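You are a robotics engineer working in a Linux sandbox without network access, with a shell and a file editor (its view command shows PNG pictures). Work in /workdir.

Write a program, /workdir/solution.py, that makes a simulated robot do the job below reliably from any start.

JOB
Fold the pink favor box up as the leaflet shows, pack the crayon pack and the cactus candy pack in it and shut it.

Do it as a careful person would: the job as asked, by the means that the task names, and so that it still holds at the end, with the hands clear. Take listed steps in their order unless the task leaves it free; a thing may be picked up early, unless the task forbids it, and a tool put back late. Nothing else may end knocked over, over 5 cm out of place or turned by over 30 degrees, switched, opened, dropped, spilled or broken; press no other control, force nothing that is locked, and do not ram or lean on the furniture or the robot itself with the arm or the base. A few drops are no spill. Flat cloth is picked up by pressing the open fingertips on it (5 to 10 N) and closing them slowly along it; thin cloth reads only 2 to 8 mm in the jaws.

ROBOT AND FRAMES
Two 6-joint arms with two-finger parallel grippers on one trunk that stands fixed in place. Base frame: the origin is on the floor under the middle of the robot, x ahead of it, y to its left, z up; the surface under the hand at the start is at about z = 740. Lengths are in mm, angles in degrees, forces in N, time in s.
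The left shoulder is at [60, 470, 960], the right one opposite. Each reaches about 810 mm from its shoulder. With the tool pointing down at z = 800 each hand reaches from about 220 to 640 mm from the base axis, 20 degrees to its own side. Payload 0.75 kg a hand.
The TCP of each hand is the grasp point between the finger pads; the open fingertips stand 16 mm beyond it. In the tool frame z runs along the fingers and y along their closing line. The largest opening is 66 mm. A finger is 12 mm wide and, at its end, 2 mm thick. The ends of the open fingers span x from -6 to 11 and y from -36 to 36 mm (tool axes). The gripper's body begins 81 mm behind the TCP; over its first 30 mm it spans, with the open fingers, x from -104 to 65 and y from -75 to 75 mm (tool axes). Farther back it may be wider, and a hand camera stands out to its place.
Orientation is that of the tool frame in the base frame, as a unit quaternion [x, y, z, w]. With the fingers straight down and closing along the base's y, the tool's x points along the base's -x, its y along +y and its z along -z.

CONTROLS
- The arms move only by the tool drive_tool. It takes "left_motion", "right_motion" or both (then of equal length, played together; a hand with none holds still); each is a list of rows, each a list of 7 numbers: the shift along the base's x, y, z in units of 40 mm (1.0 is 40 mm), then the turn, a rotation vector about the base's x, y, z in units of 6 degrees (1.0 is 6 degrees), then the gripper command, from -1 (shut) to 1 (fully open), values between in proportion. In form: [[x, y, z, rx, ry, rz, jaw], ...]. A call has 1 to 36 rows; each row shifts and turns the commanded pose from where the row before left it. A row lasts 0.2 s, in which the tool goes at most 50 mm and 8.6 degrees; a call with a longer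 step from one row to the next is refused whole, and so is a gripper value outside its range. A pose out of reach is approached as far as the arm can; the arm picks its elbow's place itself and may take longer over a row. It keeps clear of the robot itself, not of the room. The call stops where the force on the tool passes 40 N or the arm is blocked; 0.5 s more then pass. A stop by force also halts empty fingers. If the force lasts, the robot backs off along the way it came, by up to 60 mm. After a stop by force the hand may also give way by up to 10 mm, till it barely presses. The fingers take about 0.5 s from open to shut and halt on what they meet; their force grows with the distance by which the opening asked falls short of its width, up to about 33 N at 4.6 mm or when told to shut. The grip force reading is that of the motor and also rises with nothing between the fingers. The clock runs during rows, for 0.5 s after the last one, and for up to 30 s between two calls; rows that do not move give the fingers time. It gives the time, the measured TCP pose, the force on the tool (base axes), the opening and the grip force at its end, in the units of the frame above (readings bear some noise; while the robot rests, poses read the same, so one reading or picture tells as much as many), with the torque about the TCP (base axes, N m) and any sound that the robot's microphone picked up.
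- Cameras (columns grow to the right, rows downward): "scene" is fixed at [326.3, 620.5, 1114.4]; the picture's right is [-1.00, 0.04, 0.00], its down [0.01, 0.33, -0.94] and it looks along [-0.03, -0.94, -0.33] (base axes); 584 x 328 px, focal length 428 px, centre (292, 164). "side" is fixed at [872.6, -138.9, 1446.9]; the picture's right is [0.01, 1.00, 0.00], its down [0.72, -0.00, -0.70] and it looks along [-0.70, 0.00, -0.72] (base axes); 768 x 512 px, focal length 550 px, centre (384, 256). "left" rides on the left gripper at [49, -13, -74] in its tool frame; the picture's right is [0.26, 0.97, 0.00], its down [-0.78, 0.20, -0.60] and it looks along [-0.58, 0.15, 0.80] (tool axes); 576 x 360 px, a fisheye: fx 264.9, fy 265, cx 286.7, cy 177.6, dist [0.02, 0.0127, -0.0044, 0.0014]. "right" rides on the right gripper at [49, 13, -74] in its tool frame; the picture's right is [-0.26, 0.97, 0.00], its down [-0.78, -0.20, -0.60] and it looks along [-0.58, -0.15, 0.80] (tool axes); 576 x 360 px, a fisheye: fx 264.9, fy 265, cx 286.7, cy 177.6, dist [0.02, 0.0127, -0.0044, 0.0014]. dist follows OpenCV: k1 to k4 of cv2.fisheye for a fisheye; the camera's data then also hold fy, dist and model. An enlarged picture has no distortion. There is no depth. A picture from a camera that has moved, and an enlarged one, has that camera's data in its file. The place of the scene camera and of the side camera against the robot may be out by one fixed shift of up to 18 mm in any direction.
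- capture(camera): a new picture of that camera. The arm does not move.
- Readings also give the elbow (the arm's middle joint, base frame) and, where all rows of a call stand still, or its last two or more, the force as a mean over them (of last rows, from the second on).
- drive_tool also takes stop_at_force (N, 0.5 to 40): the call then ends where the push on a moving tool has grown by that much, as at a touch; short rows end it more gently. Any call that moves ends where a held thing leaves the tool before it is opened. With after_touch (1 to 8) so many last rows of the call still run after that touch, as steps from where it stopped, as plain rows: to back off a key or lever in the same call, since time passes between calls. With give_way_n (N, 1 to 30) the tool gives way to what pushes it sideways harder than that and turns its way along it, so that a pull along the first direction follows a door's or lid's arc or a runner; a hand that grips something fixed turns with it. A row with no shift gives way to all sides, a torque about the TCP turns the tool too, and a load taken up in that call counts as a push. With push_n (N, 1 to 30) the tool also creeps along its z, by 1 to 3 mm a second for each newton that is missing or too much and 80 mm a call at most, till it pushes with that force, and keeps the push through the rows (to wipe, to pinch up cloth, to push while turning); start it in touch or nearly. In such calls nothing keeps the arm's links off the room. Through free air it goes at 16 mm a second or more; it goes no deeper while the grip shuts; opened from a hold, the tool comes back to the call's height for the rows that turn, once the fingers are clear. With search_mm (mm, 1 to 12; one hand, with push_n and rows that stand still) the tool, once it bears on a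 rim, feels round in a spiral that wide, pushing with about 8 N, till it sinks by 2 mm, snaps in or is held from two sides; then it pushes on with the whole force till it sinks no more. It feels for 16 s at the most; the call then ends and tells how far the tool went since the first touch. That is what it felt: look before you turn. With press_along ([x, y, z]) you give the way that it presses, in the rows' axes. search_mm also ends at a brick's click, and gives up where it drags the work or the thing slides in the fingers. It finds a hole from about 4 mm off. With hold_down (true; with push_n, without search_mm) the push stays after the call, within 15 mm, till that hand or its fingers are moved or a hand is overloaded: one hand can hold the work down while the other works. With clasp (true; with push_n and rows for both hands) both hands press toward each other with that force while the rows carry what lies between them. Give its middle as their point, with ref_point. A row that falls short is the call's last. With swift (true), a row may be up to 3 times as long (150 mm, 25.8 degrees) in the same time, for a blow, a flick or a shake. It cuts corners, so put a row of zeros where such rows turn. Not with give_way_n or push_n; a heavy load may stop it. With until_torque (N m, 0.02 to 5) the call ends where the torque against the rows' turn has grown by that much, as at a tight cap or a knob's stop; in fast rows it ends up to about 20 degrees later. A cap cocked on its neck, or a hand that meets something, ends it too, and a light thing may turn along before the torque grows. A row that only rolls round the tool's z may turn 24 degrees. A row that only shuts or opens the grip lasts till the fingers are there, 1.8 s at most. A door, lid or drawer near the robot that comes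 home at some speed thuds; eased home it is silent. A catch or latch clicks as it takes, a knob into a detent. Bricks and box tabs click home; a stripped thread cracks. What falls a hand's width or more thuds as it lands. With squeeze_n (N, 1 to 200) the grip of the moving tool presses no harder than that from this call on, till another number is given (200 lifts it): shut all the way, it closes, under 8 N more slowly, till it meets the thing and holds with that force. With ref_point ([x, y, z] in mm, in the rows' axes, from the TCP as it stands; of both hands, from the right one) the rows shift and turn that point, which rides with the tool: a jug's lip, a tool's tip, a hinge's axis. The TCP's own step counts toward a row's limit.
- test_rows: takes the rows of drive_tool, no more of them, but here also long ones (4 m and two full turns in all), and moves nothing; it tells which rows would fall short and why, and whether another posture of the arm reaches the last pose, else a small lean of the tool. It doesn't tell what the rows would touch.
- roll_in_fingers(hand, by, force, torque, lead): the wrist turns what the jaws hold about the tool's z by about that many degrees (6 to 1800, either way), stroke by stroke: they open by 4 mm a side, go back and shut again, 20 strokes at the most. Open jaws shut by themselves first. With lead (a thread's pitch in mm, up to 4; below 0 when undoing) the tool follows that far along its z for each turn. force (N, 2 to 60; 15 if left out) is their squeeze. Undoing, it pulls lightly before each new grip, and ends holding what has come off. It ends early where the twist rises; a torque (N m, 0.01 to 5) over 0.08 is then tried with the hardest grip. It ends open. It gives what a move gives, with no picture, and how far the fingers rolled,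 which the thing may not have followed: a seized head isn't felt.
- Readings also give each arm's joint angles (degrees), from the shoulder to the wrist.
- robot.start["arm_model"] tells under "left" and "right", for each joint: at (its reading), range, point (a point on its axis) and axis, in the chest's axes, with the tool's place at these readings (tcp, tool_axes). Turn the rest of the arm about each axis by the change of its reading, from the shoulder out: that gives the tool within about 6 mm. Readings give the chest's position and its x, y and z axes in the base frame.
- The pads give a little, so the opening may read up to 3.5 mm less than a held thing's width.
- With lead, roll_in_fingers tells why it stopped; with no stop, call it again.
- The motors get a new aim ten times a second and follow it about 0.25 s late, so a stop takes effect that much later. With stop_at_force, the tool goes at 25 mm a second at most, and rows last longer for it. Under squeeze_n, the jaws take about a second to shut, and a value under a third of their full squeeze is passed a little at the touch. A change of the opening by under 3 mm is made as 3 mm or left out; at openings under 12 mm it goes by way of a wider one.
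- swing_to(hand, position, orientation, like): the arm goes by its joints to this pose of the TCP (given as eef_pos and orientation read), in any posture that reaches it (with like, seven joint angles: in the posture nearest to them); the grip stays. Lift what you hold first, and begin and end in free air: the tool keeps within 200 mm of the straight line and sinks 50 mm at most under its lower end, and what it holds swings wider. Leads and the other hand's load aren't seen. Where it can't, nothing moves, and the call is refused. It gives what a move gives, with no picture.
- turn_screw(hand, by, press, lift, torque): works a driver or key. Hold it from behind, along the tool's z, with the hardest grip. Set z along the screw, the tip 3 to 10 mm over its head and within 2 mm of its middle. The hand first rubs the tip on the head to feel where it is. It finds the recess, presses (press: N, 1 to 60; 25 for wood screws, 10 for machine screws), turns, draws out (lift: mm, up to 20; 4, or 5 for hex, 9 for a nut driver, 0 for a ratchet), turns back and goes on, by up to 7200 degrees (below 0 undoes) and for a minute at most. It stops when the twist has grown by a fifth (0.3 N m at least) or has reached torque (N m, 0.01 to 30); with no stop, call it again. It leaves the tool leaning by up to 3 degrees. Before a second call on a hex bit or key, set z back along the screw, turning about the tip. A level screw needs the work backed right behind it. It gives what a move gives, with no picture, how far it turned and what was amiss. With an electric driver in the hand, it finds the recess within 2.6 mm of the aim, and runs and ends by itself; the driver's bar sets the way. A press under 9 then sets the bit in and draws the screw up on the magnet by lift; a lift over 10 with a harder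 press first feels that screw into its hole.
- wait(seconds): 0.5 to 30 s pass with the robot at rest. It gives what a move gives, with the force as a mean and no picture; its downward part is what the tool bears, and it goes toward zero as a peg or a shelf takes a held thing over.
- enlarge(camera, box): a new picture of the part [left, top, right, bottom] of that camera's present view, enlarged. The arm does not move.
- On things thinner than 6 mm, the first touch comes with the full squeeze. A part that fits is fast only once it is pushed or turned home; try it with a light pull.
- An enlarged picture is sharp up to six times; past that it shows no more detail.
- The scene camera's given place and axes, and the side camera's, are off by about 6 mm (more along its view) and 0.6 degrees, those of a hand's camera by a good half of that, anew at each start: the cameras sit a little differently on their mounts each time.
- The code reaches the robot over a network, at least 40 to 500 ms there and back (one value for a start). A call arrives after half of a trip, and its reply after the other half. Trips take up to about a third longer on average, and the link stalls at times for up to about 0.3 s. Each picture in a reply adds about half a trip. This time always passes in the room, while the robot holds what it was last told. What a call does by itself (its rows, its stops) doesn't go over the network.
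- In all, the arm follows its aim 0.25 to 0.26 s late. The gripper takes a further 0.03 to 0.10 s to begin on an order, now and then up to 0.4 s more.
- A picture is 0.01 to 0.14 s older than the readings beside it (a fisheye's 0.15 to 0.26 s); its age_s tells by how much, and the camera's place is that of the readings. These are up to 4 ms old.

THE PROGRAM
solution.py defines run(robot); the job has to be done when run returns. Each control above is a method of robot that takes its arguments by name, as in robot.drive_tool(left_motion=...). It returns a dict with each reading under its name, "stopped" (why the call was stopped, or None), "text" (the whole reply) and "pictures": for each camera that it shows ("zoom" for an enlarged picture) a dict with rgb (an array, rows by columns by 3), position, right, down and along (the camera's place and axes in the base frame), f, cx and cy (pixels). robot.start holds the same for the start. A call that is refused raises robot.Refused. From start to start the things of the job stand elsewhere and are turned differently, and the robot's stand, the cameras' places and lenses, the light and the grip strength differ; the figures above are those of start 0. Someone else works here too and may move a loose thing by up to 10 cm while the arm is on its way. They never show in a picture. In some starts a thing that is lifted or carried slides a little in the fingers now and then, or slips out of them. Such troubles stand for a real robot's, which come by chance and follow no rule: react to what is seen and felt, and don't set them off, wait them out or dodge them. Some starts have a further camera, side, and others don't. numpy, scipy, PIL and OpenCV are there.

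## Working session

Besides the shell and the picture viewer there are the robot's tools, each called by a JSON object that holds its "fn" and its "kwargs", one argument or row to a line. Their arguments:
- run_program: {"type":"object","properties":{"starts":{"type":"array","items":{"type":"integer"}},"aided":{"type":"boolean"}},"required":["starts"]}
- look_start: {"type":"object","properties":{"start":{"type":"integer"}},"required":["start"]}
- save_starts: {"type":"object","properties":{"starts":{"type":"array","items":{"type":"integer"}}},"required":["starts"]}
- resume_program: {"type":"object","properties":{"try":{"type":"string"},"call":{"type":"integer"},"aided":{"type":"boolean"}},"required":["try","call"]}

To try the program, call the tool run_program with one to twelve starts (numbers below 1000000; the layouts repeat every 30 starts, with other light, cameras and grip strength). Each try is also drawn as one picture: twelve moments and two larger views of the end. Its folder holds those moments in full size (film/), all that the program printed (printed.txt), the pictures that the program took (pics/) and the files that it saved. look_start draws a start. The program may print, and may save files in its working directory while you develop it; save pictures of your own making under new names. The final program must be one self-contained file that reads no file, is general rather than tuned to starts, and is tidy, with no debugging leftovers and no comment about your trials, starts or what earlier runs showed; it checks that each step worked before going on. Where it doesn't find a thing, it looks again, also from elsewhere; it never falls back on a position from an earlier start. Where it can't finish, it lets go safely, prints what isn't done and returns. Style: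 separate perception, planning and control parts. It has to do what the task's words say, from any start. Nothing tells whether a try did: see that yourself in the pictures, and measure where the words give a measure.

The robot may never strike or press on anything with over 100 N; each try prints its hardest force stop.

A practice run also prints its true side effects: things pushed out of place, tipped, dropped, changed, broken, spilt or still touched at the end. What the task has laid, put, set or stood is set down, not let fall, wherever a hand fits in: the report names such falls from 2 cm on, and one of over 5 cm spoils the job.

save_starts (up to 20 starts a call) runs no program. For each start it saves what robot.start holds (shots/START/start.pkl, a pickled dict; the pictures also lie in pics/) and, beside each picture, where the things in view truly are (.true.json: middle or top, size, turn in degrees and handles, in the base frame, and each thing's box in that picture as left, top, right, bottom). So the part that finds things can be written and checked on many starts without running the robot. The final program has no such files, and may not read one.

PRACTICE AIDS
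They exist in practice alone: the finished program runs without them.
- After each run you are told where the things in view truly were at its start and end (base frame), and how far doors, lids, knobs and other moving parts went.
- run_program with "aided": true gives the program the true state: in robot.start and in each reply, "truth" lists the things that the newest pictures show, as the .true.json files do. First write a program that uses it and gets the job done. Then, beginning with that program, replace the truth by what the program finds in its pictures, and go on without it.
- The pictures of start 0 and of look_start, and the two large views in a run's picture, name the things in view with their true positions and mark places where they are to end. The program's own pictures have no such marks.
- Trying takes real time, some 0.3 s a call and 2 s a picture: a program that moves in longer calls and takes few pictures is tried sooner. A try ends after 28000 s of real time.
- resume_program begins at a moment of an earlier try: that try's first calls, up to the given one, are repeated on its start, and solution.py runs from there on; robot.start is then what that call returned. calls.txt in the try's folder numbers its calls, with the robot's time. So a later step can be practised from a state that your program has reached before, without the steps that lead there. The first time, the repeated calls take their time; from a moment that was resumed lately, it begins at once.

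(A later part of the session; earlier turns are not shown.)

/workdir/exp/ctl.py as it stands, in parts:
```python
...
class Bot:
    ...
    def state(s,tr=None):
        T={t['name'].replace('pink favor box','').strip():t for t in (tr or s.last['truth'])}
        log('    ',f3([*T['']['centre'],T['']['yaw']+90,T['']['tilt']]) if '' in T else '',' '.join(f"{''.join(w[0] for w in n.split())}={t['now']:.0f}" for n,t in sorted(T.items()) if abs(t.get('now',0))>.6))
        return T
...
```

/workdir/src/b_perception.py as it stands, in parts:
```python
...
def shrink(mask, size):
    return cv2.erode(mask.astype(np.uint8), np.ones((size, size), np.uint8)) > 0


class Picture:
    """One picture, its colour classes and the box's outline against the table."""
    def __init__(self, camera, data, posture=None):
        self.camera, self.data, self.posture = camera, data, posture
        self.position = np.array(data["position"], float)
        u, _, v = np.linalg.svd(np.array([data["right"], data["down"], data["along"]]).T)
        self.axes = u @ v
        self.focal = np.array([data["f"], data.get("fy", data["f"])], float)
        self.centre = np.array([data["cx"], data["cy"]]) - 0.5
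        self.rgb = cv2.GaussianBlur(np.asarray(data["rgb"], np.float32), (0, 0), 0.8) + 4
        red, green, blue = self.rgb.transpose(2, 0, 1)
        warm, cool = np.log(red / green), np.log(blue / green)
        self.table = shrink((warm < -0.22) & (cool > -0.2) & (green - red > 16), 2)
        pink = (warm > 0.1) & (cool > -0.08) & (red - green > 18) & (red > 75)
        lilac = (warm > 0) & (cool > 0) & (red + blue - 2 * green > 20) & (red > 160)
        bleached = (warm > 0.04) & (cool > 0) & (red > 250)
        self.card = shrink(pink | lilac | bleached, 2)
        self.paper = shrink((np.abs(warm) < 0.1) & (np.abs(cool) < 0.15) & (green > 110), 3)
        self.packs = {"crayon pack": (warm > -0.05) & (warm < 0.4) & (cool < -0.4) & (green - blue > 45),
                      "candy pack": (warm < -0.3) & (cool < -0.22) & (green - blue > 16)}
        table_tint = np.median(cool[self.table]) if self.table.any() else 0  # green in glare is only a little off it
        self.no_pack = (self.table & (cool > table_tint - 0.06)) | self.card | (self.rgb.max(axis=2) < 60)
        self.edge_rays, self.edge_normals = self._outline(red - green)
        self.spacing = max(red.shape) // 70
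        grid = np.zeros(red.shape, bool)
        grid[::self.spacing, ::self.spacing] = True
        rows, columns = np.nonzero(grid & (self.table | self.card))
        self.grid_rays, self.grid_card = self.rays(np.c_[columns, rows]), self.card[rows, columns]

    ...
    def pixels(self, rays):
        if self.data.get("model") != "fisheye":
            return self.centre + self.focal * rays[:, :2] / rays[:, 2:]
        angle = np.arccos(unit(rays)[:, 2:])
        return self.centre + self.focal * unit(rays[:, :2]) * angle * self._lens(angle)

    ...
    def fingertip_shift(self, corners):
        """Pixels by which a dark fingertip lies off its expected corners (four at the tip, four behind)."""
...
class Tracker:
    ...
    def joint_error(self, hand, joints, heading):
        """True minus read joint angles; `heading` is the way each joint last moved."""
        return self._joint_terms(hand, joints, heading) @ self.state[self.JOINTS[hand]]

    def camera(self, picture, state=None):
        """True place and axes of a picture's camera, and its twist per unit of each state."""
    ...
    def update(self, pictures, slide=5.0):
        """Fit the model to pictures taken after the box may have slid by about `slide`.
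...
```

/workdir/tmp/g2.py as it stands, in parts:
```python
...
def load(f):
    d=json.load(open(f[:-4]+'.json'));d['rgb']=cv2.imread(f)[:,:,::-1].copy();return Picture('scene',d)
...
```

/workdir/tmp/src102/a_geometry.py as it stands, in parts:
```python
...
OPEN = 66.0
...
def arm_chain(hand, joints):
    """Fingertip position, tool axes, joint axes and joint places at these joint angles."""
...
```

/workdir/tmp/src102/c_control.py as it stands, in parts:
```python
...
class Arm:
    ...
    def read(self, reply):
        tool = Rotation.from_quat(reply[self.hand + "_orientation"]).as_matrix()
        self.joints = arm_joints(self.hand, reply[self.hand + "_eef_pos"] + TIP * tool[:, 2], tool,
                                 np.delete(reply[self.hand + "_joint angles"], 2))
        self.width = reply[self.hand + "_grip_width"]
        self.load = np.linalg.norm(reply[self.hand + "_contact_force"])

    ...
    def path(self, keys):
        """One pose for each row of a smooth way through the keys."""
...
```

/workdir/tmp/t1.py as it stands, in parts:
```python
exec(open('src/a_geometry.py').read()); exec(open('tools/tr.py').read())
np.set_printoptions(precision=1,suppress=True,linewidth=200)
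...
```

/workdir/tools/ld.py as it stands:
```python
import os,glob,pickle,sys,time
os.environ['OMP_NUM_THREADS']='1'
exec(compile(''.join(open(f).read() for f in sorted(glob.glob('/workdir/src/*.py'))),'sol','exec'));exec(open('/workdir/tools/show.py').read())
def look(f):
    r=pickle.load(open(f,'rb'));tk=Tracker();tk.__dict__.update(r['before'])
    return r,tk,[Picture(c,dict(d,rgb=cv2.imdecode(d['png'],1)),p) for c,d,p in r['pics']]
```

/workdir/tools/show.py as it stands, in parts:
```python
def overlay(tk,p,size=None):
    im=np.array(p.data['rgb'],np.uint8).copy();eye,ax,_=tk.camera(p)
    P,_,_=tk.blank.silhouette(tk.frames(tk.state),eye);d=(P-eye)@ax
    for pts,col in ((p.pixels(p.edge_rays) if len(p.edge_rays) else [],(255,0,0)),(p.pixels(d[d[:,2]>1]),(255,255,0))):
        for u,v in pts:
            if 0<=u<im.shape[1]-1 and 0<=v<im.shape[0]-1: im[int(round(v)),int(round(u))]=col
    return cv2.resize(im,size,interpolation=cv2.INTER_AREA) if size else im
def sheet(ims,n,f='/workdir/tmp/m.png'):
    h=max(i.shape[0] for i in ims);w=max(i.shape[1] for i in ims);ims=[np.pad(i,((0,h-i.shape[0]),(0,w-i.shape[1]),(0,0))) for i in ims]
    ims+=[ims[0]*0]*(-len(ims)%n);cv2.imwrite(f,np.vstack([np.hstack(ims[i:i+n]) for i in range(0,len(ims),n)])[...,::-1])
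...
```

{"fn": "run_program", "kwargs": {
  "starts": [3604,3608],
  "aided": true
}}

```text
start 3604: the program ran to its end; ended at 149 s after 81 calls; force stops 0; side effects: none; picture: runs/104_start3604/film.png
truly, at the start (base frame, mm): pink favor box middle [334.0, -37.0, 741.0], turned -116.0 degrees; crayon pack middle [536.0, 320.0, 749.0], turned -110.0 degrees; pink favor box inside top [337.0, -38.0, 743.0], turned -116.0 degrees; cactus candy pack middle [477.0, -335.0, 750.0], turned 61.0 degrees; pink favor box right back ear middle [361.0, -171.0, 741.0], turned to 0.0 degrees (shut 90.0, open 0.0); pink favor box right outer wall middle [283.0, -141.0, 741.0], turned to -0.0 degrees (shut 90.0, open 0.0); pink favor box right wall top middle [270.0, -169.0, 741.0], turned to 0.0 degrees (shut 90.0, open 0.0); pink favor box right inner wall middle [257.0, -196.0, 741.0], turned to 0.0 degrees (shut 90.0, open 0.0); pink favor box back wall middle [409.0, -73.0, 741.0], turned to -0.0 degrees (shut 90.0, open 0.0); pink favor box right lid wing middle [443.0, -197.0, 741.0], turned to 0.0 degrees (shut 90.0, open 0.0); pink favor box right front ear middle [212.0, -100.0, 741.0], turned to -0.0 degrees (shut 90.0, open 0.0); pink favor box lid middle [484.0, -109.0, 741.0], turned to -0.0 degrees (shut 90.0, open 0.0); pink favor box front wall middle [258.0, -1.0, 741.0], turned to 0.0 degrees (shut 90.0, open 0.0); pink favor box left front ear middle [306.0, 98.0, 741.0], turned to -0.0 degrees (shut 90.0, open 0.0); pink favor box left inner wall middle [410.0, 123.0, 741.0], turned to 0.0 degrees (shut 90.0, open 0.0); pink favor box left wall top middle [397.0, 96.0, 741.0], turned to 0.0 degrees (shut 90.0, open 0.0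)
truly, at the end (base frame, mm): pink favor box middle [329.0, -6.0, 742.0], turned -91.0 degrees; crayon pack middle [502.0, 382.0, 749.0], turned -150.0 degrees; pink favor box inside top [333.0, -6.0, 743.0], turned -91.0 degrees; cactus candy pack middle [505.0, -386.0, 750.0], turned -30.0 degrees; pink favor box left lid wing middle [499.0, 87.0, 742.0], turned to 0.1 degrees (shut 90.0, open 0.0); pink favor box lid middle [495.0, -10.0, 741.0], turned to 0.0 degrees (shut 90.0, open 0.0); pink favor box right lid wing middle [494.0, -106.0, 748.0], turned to 17.5 degrees (shut 90.0, open 0.0); pink favor box left back ear middle [414.0, 101.0, 742.0], turned to 0.0 degrees (shut 90.0, open 0.0); pink favor box tuck flap middle [574.0, -12.0, 742.0], turned to 0.1 degrees (shut 90.0, open 0.0); pink favor box back wall middle [413.0, -8.0, 742.0], turned to -0.0 degrees (shut 90.0, open 0.0); pink favor box right back ear middle [409.0, -118.0, 742.0], turned to 0.0 degrees (shut 90.0, open 0.0); pink favor box left outer wall middle [331.0, 110.0, 742.0], turned to 0.0 degrees (shut 90.0, open 0.0); pink favor box right outer wall middle [326.0, -122.0, 742.0], turned to 0.0 degrees (shut 90.0, open 0.0); pink favor box right wall top middle [326.0, -153.0, 742.0], turned to 0.1 degrees (shut 90.0, open 0.0); pink favor box right inner wall middle [325.0, -183.0, 742.0], turned to -0.0 degrees (shut 90.0, open 0.0); pink favor box left wall top middle [332.0, 140.0, 742.0], turned to 0.1 degrees (shut 90.0, open 0.0)
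truly, parts that move: pink favor box right back ear turns from 90 (shut) to 0 (open) degrees: 0 at the start, 0 to 0 on the way, 0 at the end; pink favor box right outer wall turns from 90 (shut) to 0 (open) degrees: -0 at the start, -0 to -0 on the way, 0 at the end; pink favor box right wall top turns from 90 (shut) to 0 (open) degrees: 0 at the start, 0 to 0.1 on the way, 0.1 at the end; pink favor box right inner wall turns from 90 (shut) to 0 (open) degrees: 0 at the start, 0 to 0 on the way, -0 at the end; pink favor box back wall turns from 90 (shut) to 0 (open) degrees: -0 at the start, -0 to -0 on the way, -0 at the end; pink favor box right lid wing turns from 90 (shut) to 0 (open) degrees: 0 at the start, 0 to 41.1 on the way, 17.5 at the end; pink favor box right front ear turns from 90 (shut) to 0 (open) degrees: -0 at the start, -0 to -0 on the way, 0 at the end; pink favor box lid turns from 90 (shut) to 0 (open) degrees: -0 at the start, -0 to -0 on the way, 0 at the end

start 3608: the program ran to its end; ended at 188 s after 121 calls; force stops 0; side effects: none; picture: runs/104_start3608/film.png
truly, at the start (base frame, mm): pink favor box middle [369.0, 68.0, 741.0], turned -102.0 degrees; crayon pack middle [511.0, 283.0, 749.0], turned 101.0 degrees; pink favor box inside top [373.0, 68.0, 743.0], turned -102.0 degrees; cactus candy pack middle [537.0, -167.0, 750.0], turned 69.0 degrees; pink favor box left inner wall middle [405.0, 242.0, 741.0], turned to 0.0 degrees (shut 90.0, open 0.0); pink favor box right wall top middle [339.0, -75.0, 741.0], turned to 0.0 degrees (shut 90.0, open 0.0); pink favor box right inner wall middle [333.0, -105.0, 741.0], turned to 0.0 degrees (shut 90.0, open 0.0); pink favor box left wall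 top middle [399.0, 212.0, 741.0], turned to 0.0 degrees (shut 90.0, open 0.0); pink favor box right outer wall middle [345.0, -45.0, 741.0], turned to -0.0 degrees (shut 90.0, open 0.0); pink favor box left outer wall middle [392.0, 182.0, 741.0], turned to -0.0 degrees (shut 90.0, open 0.0); pink favor box right back ear middle [427.0, -56.0, 741.0], turned to 0.0 degrees (shut 90.0, open 0.0); pink favor box right front ear middle [265.0, -22.0, 741.0], turned to -0.0 degrees (shut 90.0, open 0.0); pink favor box left front ear middle [310.0, 193.0, 741.0], turned to -0.0 degrees (shut 90.0, open 0.0); pink favor box left back ear middle [472.0, 159.0, 741.0], turned to 0.0 degrees (shut 90.0, open 0.0); pink favor box right lid wing middle [513.0, -61.0, 741.0], turned to 0.0 degrees (shut 90.0, open 0.0); pink favor box back wall middle [451.0, 51.0, 741.0], turned to -0.0 degrees (shut 90.0, open 0.0)
truly, at the end (base frame, mm): pink favor box middle [289.0, -21.0, 742.0], turned -92.0 degrees; crayon pack middle [499.0, 381.0, 749.0], turned 29.0 degrees; pink favor box inside top [293.0, -22.0, 743.0], turned -92.0 degrees; cactus candy pack middle [499.0, -381.0, 750.0], turned 149.0 degrees; pink favor box left lid wing middle [461.0, 69.0, 742.0], turned to 0.1 degrees (shut 90.0, open 0.0); pink favor box lid middle [456.0, -28.0, 741.0], turned to 0.0 degrees (shut 90.0, open 0.0); pink favor box right lid wing middle [453.0, -123.0, 751.0], turned to 28.7 degrees (shut 90.0, open 0.0); pink favor box tuck flap middle [534.0, -31.0, 742.0], turned to 0.1 degrees (shut 90.0, open 0.0); pink favor box left back ear middle [376.0, 85.0, 742.0], turned to 0.1 degrees (shut 90.0, open 0.0); pink favor box back wall middle [373.0, -25.0, 742.0], turned to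 -0.0 degrees (shut 90.0, open 0.0); pink favor box right back ear middle [367.0, -134.0, 742.0], turned to 0.0 degrees (shut 90.0, open 0.0); pink favor box right outer wall middle [285.0, -137.0, 742.0], turned to 0.0 degrees (shut 90.0, open 0.0); pink favor box left outer wall middle [294.0, 95.0, 742.0], turned to -0.0 degrees (shut 90.0, open 0.0); pink favor box right wall top middle [283.0, -168.0, 742.0], turned to 0.1 degrees (shut 90.0, open 0.0); pink favor box right inner wall middle [282.0, -198.0, 742.0], turned to -0.0 degrees (shut 90.0, open 0.0); pink favor box left wall top middle [295.0, 125.0, 742.0], turned to 0.2 degrees (shut 90.0, open 0.0)
truly, parts that move: pink favor box left inner wall turns from 90 (shut) to 0 (open) degrees: 0 at the start, 0 to 0 on the way, -0 at the end; pink favor box right wall top turns from 90 (shut) to 0 (open) degrees: 0 at the start, 0 to 0.1 on the way, 0.1 at the end; pink favor box right inner wall turns from 90 (shut) to 0 (open) degrees: 0 at the start, 0 to 0 on the way, -0 at the end; pink favor box left wall top turns from 90 (shut) to 0 (open) degrees: 0 at the start, 0 to 0.2 on the way, 0.2 at the end; pink favor box right outer wall turns from 90 (shut) to 0 (open) degrees: -0 at the start, -0 to -0 on the way, 0 at the end; pink favor box left outer wall turns from 90 (shut) to 0 (open) degrees: -0 at the start, -0 to -0 on the way, -0 at the end; pink favor box right back ear turns from 90 (shut) to 0 (open) degrees: 0 at the start, 0 to 0 on the way, 0 at the end; pink favor box right front ear turns from 90 (shut) to 0 (open) degrees: -0 at the start, -0 to -0 on the way, 0 at the end
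3 pry_wing the wing lies flat
3 pry_wing the wing lies flat
```

```bash
cd /workdir; grep -E "pick|make_room" runs/104_start3604/log.txt | cut -c1-140 | tail -12; echo; sed -n '/== 3 pry_wing/,$p' runs/104_start3608/log.txt | cut -c1-170; echo; sed -n '/== 3 pry_wing/,$p' runs/104_start3604/log.txt | cut -c1-170; grep -l "pry_wing" runs/*/printed.txt
```

```text
#27 pick+36 l 25,411,6 e-1,-2,-1 w45.6/9 | cra=533,321,749,-110,0
#28 make_room+11 l -32,452,17 e-5,-2,-5 w45.6/9 | cra=498,383,761,-150,1
#29 make_room+13 l -26,454,8 e1,0,2 | cra=502,382,749,-150,0
#30 make_room+14 l -83,173,114 e-2,1,-1 | 
#31 pick+29 r 254,226,106 e-4,1,-1 | 
#34 pick+29 r 256,211,36 e-2,-2,-1 | 
#36 pick+29 r 255,247,106 e-1,-2,-1 | 
#39 pick+35 r 258,209,37 e0,-1,0 | 
#40 pick+36 r 257,209,6 e0,-1,-1 w49.1/8 | 
#41 make_room+11 r 303,243,22 e-2,2,0 w49.1/8 | cac=504,-386,765,-30,1
#42 make_room+13 r 304,242,5 e0,1,-1 | cac=505,-386,750,-30,0
#43 make_room+14 r 82,171,116 e-1,0,1 | 

== 3 pry_wing call 61 t=100 real=140
#62 pry_wing+6 l 178,61,44 e0,1,-1 r 177,97,51 e-1,1,0 | 
  LOOK65 1147/0.97 d -1,1,-3 0,-1,0 box 1,4,1 | 
#67 pry_wing+6 l 177,64,39 e-2,3,-5 r 179,97,52 e1,0,2 | 
#68 pry_wing+8 l 177,62,12 e-1,2,0 r 179,97,14 e1,1,-1 | 
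#69 pry_wing+9 r 178,96,5 e0,0,-1 | 
#70 pry_wing+10 l 180,59,6 e2,-1,1 | 
#71 pry_wing+12 l 182,54,6 e4,12,1 F-8,14,21 r 179,91,6 e1,1,1 | box=287,-3,-2
#72 pry_wing+13 r 176,71,40 e-2,0,-5 | box=287,-5,-1
#73 pry_wing+14 l 173,44,48 e-5,2,-8 r 168,125,82 e0,0,-4 | box=286,-8,-1
  LOOK76 1167/0.97 d -2,10,-1 -1,-9,0 box 1,4,0 rw=0~1(0) | 
  SETBACK the wing lies flat
#77 withdraw+8 l 175,52,56 e-1,0,2 | 
#78 withdraw+9 l 40,192,113 e-1,1,-2 | 
#79 withdraw+8 r 164,121,83 e-3,4,-3 | 
#80 withdraw+9 r 45,189,117 e0,-1,2 | 
  LOOK83 1479/0.98 d 0,-1,0 0,0,0 box 1,4,1 F=1~7(0) B=0~1(-0) L=-0~1(0) T=0~2(0) lfe=-1~3(0) lbe=-0~1(0) lo=-0~1(0) lw=0~1(0) rfe=-1~2(0) rbe=-0~1(0) ro=-0~1(0) rw=-0~1(
== 3 pry_wing call 83 t=132 real=185
#84 pry_wing+6 l 178,61,45 e0,1,0 r 177,96,50 e-1,0,0 | 
  LOOK87 1077/0.97 d 0,1,0 0,-1,0 box 1,3,0 | 
#88 pry_wing+6 l 179,61,45 e1,1,0 r 178,96,50 e0,0,-1 | 
#90 pry_wing+8 l 175,57,13 e-3,-2,1 r 178,94,15 e-1,-1,-1 | 
#91 pry_wing+9 r 179,94,5 e0,-1,-1 | 
#92 pry_wing+10 l 177,58,7 e-1,-2,1 | 
#93 pry_wing+12 l 181,53,6 e3,11,1 F-9,14,21 r 180,95,5 e1,5,0 | box=288,-10,-2
#94 pry_wing+13 r 177,70,42 e-1,0,-5 | 
#95 pry_wing+14 l 173,41,52 e-5,-1,-4 r 167,124,83 e-2,-1,-4 | box=287,-14,-3
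  LOOK98 1135/0.97 d -2,8,1 1,-9,0 box 2,4,1 rw=0~1(0) | 
  SETBACK the wing lies flat
#99 withdraw+8 l 172,50,57 e-3,-1,0 | 
#100 withdraw+9 l 34,192,114 e-1,1,-1 | 
#101 withdraw+8 r 167,119,84 e-2,2,-3 | 
#102 withdraw+9 r 47,189,117 e0,0,2 | 
  LOOK105 1528/0.98 d 0,0,-1 0,-1,0 box 2,4,1 F=1~6(0) B=0~1(-0) L=-0~1(0) T=0~2(0) lfe=-1~2(0) lbe=0~1(0) lo=0~1(0) lw=0~1(0) rfe=-0~3(0) rbe=-0~1(0) ro=-0~1(0) rw=-0~1(
== 3 pry_wing call 105 t=165 real=230
#106 pry_wing+6 l 176,60,45 e-2,0,0 r 176,97,51 e-2,1,0 | 
  LOOK109 1077/0.98 d 0,1,0 0,-1,0 box 2,3,1 | 
#111 pry_wing+6 l 178,61,45 e0,1,0 r 175,98,48 e-3,1,-2 | 
#112 pry_wing+8 l 180,61,13 e2,1,1 r 177,96,16 e-1,0,0 | 
#113 pry_wing+9 r 176,99,1 e-2,3,-5 | 
#114 pry_wing+9 r 176,99,1 e-2,3,0 | 
#115 pry_wing+10 l 178,60,6 e0,0,1 | 
#116 pry_wing+12 l 182,55,6 e4,13,1 F-13,19,22 r 178,98,1 e0,8,0 F-16,19,8 | 
#117 pry_wing+13 r 182,76,44 e4,5,0 | rw=62 box=291,-17,-2
#118 pry_wing+14 l 176,42,51 e-2,0,-5 r 167,125,80 e-1,-1,-3 | rw=29 box=289,-21,-2
  LOOK121 1018/0.98 d -2,6,0 -3,-6,0 box 2,4,0 rw=29~1(29) | 
== 4 crease_walls call 121 t=187 real=256
END t=187 real=256 

== 3 pry_wing call 65 t=120 real=159
#66 pry_wing+6 l 176,61,45 e-2,1,0 r 178,95,53 e0,-1,2 | 
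  LOOK69 1729/0.99 d -1,-2,1 -1,-1,1 box -6,0,0 | 
#71 pry_wing+6 l 176,60,43 e-1,0,-1 r 179,96,51 e1,0,1 | 
#73 pry_wing+8 l 176,60,11 e-1,-1,0 r 177,98,16 e-1,2,0 | 
#74 pry_wing+9 r 177,99,5 e-1,3,-1 F-13,9,14 | 
#75 pry_wing+10 l 176,60,7 e-1,0,1 | 
#76 pry_wing+12 l 180,53,7 e3,11,1 F-15,14,20 r 179,98,5 e1,8,0 F-18,19,9 | box=328,-2,-2
#77 pry_wing+13 r 182,86,35 e4,15,-11 | rw=41 box=329,-4,-1
#78 pry_wing+14 l 173,45,46 e-4,3,-10 r 167,126,82 e-1,1,-3 | rw=18 box=329,-6,-1
  LOOK81 1847/0.99 d -4,9,1 -6,-9,1 box -5,0,0 rw=17~1(18) | 
== 4 crease_walls call 81 t=147 real=198
END t=147 real=198 
runs/059_start14/printed.txt
runs/062_start5/printed.txt
runs/063_start15/printed.txt
runs/066_start15/printed.txt
runs/104_start3608/printed.txt
```

```bash
cd /workdir && cat tools/show.py; sed -n '/def survey/,/def spot/p' src/d_planning.py; for r in 062_start5 063_start15 066_start15; do echo $r; sed -n '/== 3 pry_wing/,/== 4/p' runs/$r/log.txt | grep -E "pry_wing\+(8|9|12|13) |SETB" | cut -c1-120; done
```

```text
def overlay(tk,p,size=None):
    im=np.array(p.data['rgb'],np.uint8).copy();eye,ax,_=tk.camera(p)
    P,_,_=tk.blank.silhouette(tk.frames(tk.state),eye);d=(P-eye)@ax
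    for pts,col in ((p.pixels(p.edge_rays) if len(p.edge_rays) else [],(255,0,0)),(p.pixels(d[d[:,2]>1]),(255,255,0))):
        for u,v in pts:
            if 0<=u<im.shape[1]-1 and 0<=v<im.shape[0]-1: im[int(round(v)),int(round(u))]=col
    return cv2.resize(im,size,interpolation=cv2.INTER_AREA) if size else im
def sheet(ims,n,f='/workdir/tmp/m.png'):
    h=max(i.shape[0] for i in ims);w=max(i.shape[1] for i in ims);ims=[np.pad(i,((0,h-i.shape[0]),(0,w-i.shape[1]),(0,0))) for i in ims]
    ims+=[ims[0]*0]*(-len(ims)%n);cv2.imwrite(f,np.vstack([np.hstack(ims[i:i+n]) for i in range(0,len(ims),n)])[...,::-1])
np.set_printoptions(precision=1,suppress=True,linewidth=200)
    def survey(self):
        """Find the blank, and learn the errors of the arms and cameras by viewing it from several postures."""
        pictures = [self.driver.picture(hand) for hand in SIDE]
        unsighted = {p.camera for p in pictures if not self.tracker.sight_fingers(p)}
        found = self.tracker.find_blank(pictures + [self.driver.scene])
        x, y, _ = self.tracker.place()
        for out, height, lean in ((170, 240, (0, 0, 0)), (115, 110, (15, 0, -90)), (170, 90, (50, 0, 0)),
                                  (130, 90, (30, 0, 90)), (140, 120, (0, 0, 180, -8))):
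            self.move(*[hand.to((np.clip(x, 330, 360), y / 2 + hand.side * out, TABLE + height),
                                attitude(hand.name, *lean), OPEN, swing=True) for hand in self.both], free=True)
            found = found or self.tracker.find_blank([self.driver.picture(hand) for hand in SIDE])
            if found:
                views = self.look(slide=0.3)
                unsighted = {p.camera for p in views if p.camera in unsighted and not self.tracker.sight_fingers(p)}
                pictures += views
        if not found:
            raise Setback("the blank is not to be seen")
        self.stand = np.vstack([find_stand(self.tracker, picture) for picture in pictures[:4]])
        self.table_edge = min(find_table_edge(self.tracker, picture) for picture in pictures)
        for name in PACKS:
            self.spot(name, pictures, 30)

    def spot(self, name, pictures, tolerance):
062_start5
#59 pry_wing+8 l 179,61,10 e1,1,-1 r 177,97,14 e-1,1,-2 | 
#60 pry_wing+9 r 176,96,6 e-2,0,0 | 
#62 pry_wing+12 l 183,53,8 e5,11,2 F-11,16,21 r 179,96,6 e1,6,0 F-15,14,8 | box=317,-2,4
#63 pry_wing+13 r 177,71,42 e-1,1,-6 | box=320,-5,5
  SETBACK the wing lies flat
#80 pry_wing+8 l 179,61,11 e1,0,0 r 176,95,12 e-1,-1,-4 | 
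#81 pry_wing+9 r 178,95,6 e1,-1,0 | 
#83 pry_wing+12 l 183,53,8 e6,10,2 F-10,16,21 r 179,95,5 e1,5,0 F-16,13,7 | box=322,-14,5
#84 pry_wing+13 r 176,72,42 e-1,1,-7 | rw=11 box=323,-16,6
063_start15
#76 pry_wing+8 l 178,59,13 e-1,0,0 r 177,97,10 e-1,2,-6 | 
#77 pry_wing+9 r 179,96,5 e0,0,-1 | 
#79 pry_wing+12 l 182,53,8 e3,12,3 F-13,16,23 r 179,95,5 e1,5,0 | box=321,5,3
#80 pry_wing+13 r 178,72,40 e-1,2,-6 | rw=6 box=323,2,4
  SETBACK the wing lies flat
#97 pry_wing+8 l 180,61,12 e2,1,0 r 179,96,13 e1,0,-2 | 
#98 pry_wing+9 r 177,98,5 e-1,1,-1 | 
#100 pry_wing+12 l 183,55,9 e5,13,3 F-11,13,20 r 181,95,6 e3,5,1 | box=325,-7,4
#101 pry_wing+13 r 181,73,46 e3,2,0 F-15,14,1 | rw=62 box=327,-10,5
066_start15
#76 pry_wing+8 l 176,59,14 e-2,0,1 r 177,97,11 e-1,1,-5 | 
#77 pry_wing+9 r 178,96,5 e-1,0,0 | 
#79 pry_wing+12 l 183,53,9 e4,12,4 F-13,16,23 r 178,96,5 e0,6,0 | box=324,5,5
#80 pry_wing+13 r 179,72,46 e1,2,-1 F-16,13,0 | rw=5
  SETBACK the wing lies flat
#97 pry_wing+8 l 179,60,13 e1,0,1 r 178,95,13 e0,-1,-3 | 
#98 pry_wing+9 r 179,94,5 e1,-2,-1 | 
#100 pry_wing+12 l 183,54,9 e5,12,3 F-15,17,24 r 180,94,5 e2,4,0 F-16,14,4 | box=326,-2,4
#101 pry_wing+13 r 181,73,45 e3,3,-2 F-16,15,2 | rw=60 box=328,-5,5
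```

```bash
cd /workdir && cat > tmp/h1.py <<'E'
exec(open('tools/ld.py').read())
ims=[]
for f in sys.argv[1:]:
    r,tk,pics=look(f);a,k=r['args'];tk.update(pics,*a,**k)
    p=[p for p in pics if p.camera=='right'][0]
    im=overlay(tk,p)
    eye,ax,_=tk.camera(p);tip,tool=arm_chain('right',p.posture[0]+tk.joint_error('right',*p.posture))[:2]
    for s in (1,-1):
        c=np.array([(x, s * (OPEN / 2 + y), z) for z, xs, ys in ((0, (-2, 8), (0, 2)), (-16, (-8.1, 12.4), (2.2, 8.4))) for x in xs for y in ys])
        c=(tip+c@tool.T-eye)@ax
        print(f,s,p.fingertip_shift(c))
        for u,v in p.pixels(c): cv2.circle(im,(int(round(u)),int(round(v))),1,(0,255,0),-1)
    print(' mount',tk.state[tk.MOUNT['right']],'joint',tk.joint_error('right',*p.posture),'box',tk.state[:6],r['truth'][0])
    ims.append(cv2.resize(im,None,fx=1.4,fy=1.4))
sheet(ims,2)
E
python3 tmp/h1.py runs/104_start3608/look065.pkl runs/104_start3608/look087.pkl runs/104_start3608/look109.pkl runs/104_start3604/look069.pkl
```

```text
runs/104_start3608/look065.pkl 1 [-2.5 -1.5]
runs/104_start3608/look065.pkl -1 [ 2.5 -2.5]
 mount [ 2.9  1.9 -4.2  0.1  0.3 -0.1] joint [ 0.8  1.3 -1.5 -3.7  1.2  1.9] box [285.6   4.3   0.3  -0.   -0.   -0.3] [285.   0.  -1.]
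runs/104_start3608/look087.pkl 1 [-3.  -1.5]
runs/104_start3608/look087.pkl -1 [ 2.5 -2.5]
 mount [ 2.9  1.9 -4.2  0.1  0.3 -0.1] joint [ 0.8  1.3 -1.5 -3.8  1.2  1.8] box [287.   -4.7   0.2  -0.    0.   -0.6] [286.  -8.  -1.]
runs/104_start3608/look109.pkl 1 [-2.  -0.5]
runs/104_start3608/look109.pkl -1 [ 2.5 -1.5]
 mount [ 2.9  1.9 -4.3  0.1  0.3 -0.1] joint [ 0.8  1.3 -1.5 -3.8  1.2  1.8] box [288.8 -10.6   0.2  -0.    0.   -1.8] [287. -14.  -3.]
runs/104_start3604/look069.pkl 1 [-2.  1.]
runs/104_start3604/look069.pkl -1 [3.5 0. ]
 mount [-1.5  1.1  1.  -0.  -0.   0.1] joint [ 0.   0.3 -0.3 -0.1  2.4 -1.1] box [318.4   5.4   0.1   0.    0.   -1.8] [324.   5.  -2.]
```

View /workdir/tmp/m.png

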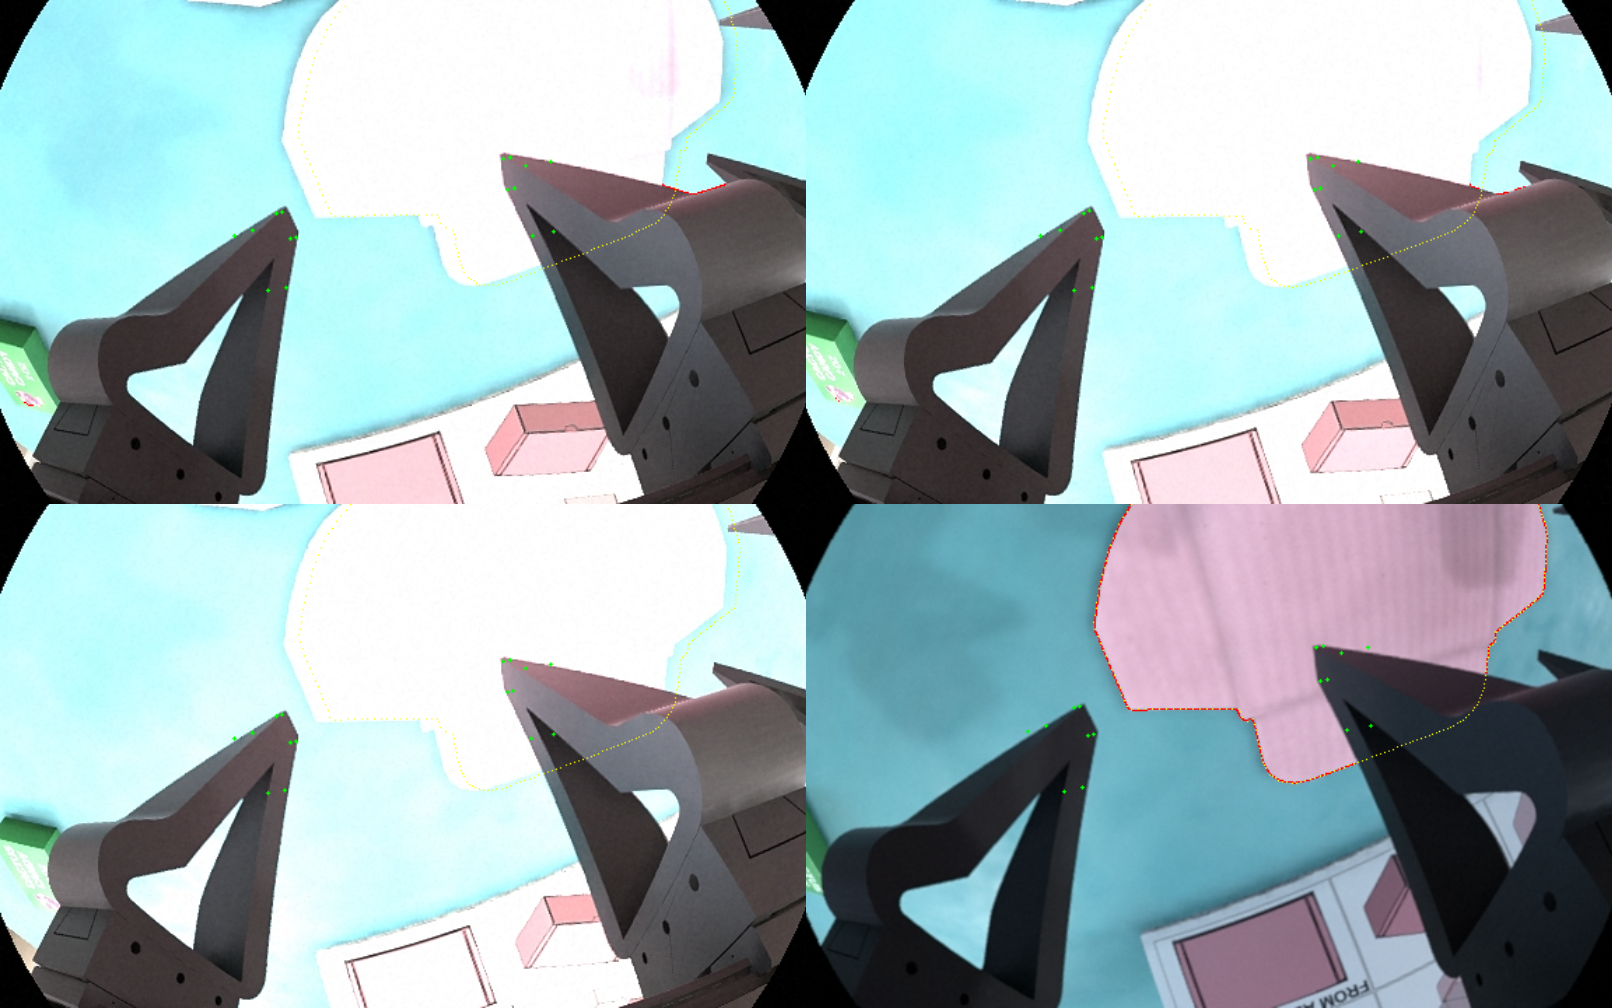

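```bash
cd /workdir; cat > tmp/h2.py <<'E'
import glob,pickle,cv2,numpy as np,collections,os
out=[]
def stat(rgb):
    rgb=rgb[::3,::3].astype(np.float32)+4;r,g,b=rgb.transpose(2,0,1)
    t=(g-r>16)&(b>0.82*g)&(g>70)
    return (np.median(g[t]) if t.any() else 0),(rgb.min(2)>250).mean(),((r-g>18)&(r>75)&(b>.92*g)).mean()
for f in sorted(glob.glob('runs/*/look*.pkl')):
    try: r=pickle.load(open(f,'rb'))
    except Exception: continue
    for c,d,p in r['pics']: out.append((f,c,*stat(cv2.imdecode(d['png'],1))))
for f in sorted(glob.glob('runs/103_*/pics/*.png'))+sorted(glob.glob('shots/*/pics/*.png')):
    if 'side' in f: continue
    out.append((f,f[:-4].split('_')[-1],*stat(cv2.imread(f)[:,:,::-1])))
pickle.dump(out,open('tmp/expo.pkl','wb'))
print(len(out))
by=collections.defaultdict(list)
for f,c,g,w,p in out: by[('/'.join(f.split('/')[:2]),c)].append((g,w,p))
for k,v in by.items():
    v=np.array(v);n=(v[:,1]>0.07).sum()
    if n and (v[:,0]>205).any(): print(k,len(v),n,'tg',np.percentile(v[:,0],[10,50,100]).round(),'white',np.percentile(v[:,1],[50,100]).round(2))
E
time python3 tmp/h2.py | tail -60
```

```text
16378
('runs/061_start5', 'left') 42 2 tg [149. 168. 210.] white [0.   0.08]
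('runs/061_start7', 'right') 8 2 tg [185. 202. 218.] white [0.03 0.08]
('runs/062_start5', 'left') 45 2 tg [148. 168. 210.] white [0.   0.08]
('runs/062_start7', 'right') 43 6 tg [165. 185. 218.] white [0.01 0.1 ]
('runs/063_start33', 'right') 57 4 tg [154. 183. 212.] white [0.01 0.19]
('runs/063_start6', 'right') 52 2 tg [160. 189. 219.] white [0.   0.09]
('runs/066_start40', 'scene') 52 45 tg [193. 203. 209.] white [0.11 0.13]
('runs/066_start41', 'right') 53 1 tg [168. 184. 220.] white [0.   0.07]
('runs/067_start43', 'right') 57 7 tg [176. 201. 238.] white [0.02 0.13]
('runs/067_start43', 'scene') 57 50 tg [171. 177. 206.] white [0.08 0.08]
('runs/068_start65', 'right') 10 1 tg [207. 217. 233.] white [0.01 0.08]
('runs/104_start3608', 'right') 17 17 tg [258. 259. 259.] white [0.24 0.37]
('runs/103_start3600', 'right') 64 1 tg [160. 182. 206.] white [0.   0.07]
('runs/103_start3608', 'right') 80 72 tg [257. 259. 259.] white [0.23 0.39]
('shots/335', 'scene') 1 1 tg [215. 215. 215.] white [0.11 0.11]
('shots/407', 'right') 1 1 tg [218. 218. 218.] white [0.07 0.07]
real	2m0.355s
user	1m34.046s
sys	0m11.183s
```

```bash
cd /workdir && python3 - <<'E'
p='src/b_perception.py';s=open(p).read()
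old=s[s.index("        self.table = shrink((warm < -0.22)"):s.index("        self.paper = ")]
new='''        teal = (warm < -0.22) & (cool > -0.2) & (green - red > 16)
        pale = (np.minimum(green, blue) > 250) & (green - red > 10)
        overexposed = np.count_nonzero(pale) > max(0.05 * pale.size, 0.2 * np.count_nonzero(teal))
        self.table = shrink(teal | (pale & overexposed), 2)
        pink = (warm > 0.1) & (cool > -0.08) & (red - green > 18) & (red > 75)
        lilac = (warm > 0) & (cool > 0) & (red + blue - 2 * green > 20) & (red > 160)
        bleached = (warm > (-0.015 if overexposed else 0.04)) & (cool > -0.015 * overexposed) & (red > 250)
        self.card = shrink(pink | lilac | bleached, 2)
'''
open('tmp/b_try.py','w').write(s.replace(old,new))
E
cat > tmp/h3.py <<'E'
import sys,glob,json,os,cv2,numpy as np
exec(open('src/a_geometry.py').read()+open(sys.argv[1]).read())
fs=sorted(glob.glob('runs/103_start3608/pics/*_right.png'))
fs=fs[::5][:16]
ims=[]
for f in fs:
    d=json.load(open(f[:-4]+'.json'));d['rgb']=cv2.imread(f)[:,:,::-1].copy();p=Picture('scene',d)
    im=d['rgb'].astype(float)*0.8
    im[p.card]*=(1,.7,.8);im[p.table]*=(.6,.8,1);im=im.astype(np.uint8)
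    if len(p.edge_rays):
        for u,v in p.pixels(p.edge_rays): cv2.circle(im,(int(u),int(v)),1,(255,0,0),-1)
    cv2.putText(im,os.path.basename(f)[:3],(5,25),0,0.8,(255,255,0),2)
    ims.append(cv2.resize(im,None,fx=.7,fy=.7,interpolation=cv2.INTER_AREA))
cv2.imwrite('tmp/m.png',np.vstack([np.hstack(ims[i:i+4]) for i in range(0,16,4)])[...,::-1])
E
python3 tmp/h3.py tmp/b_try.py
```

```text
(no output)
```

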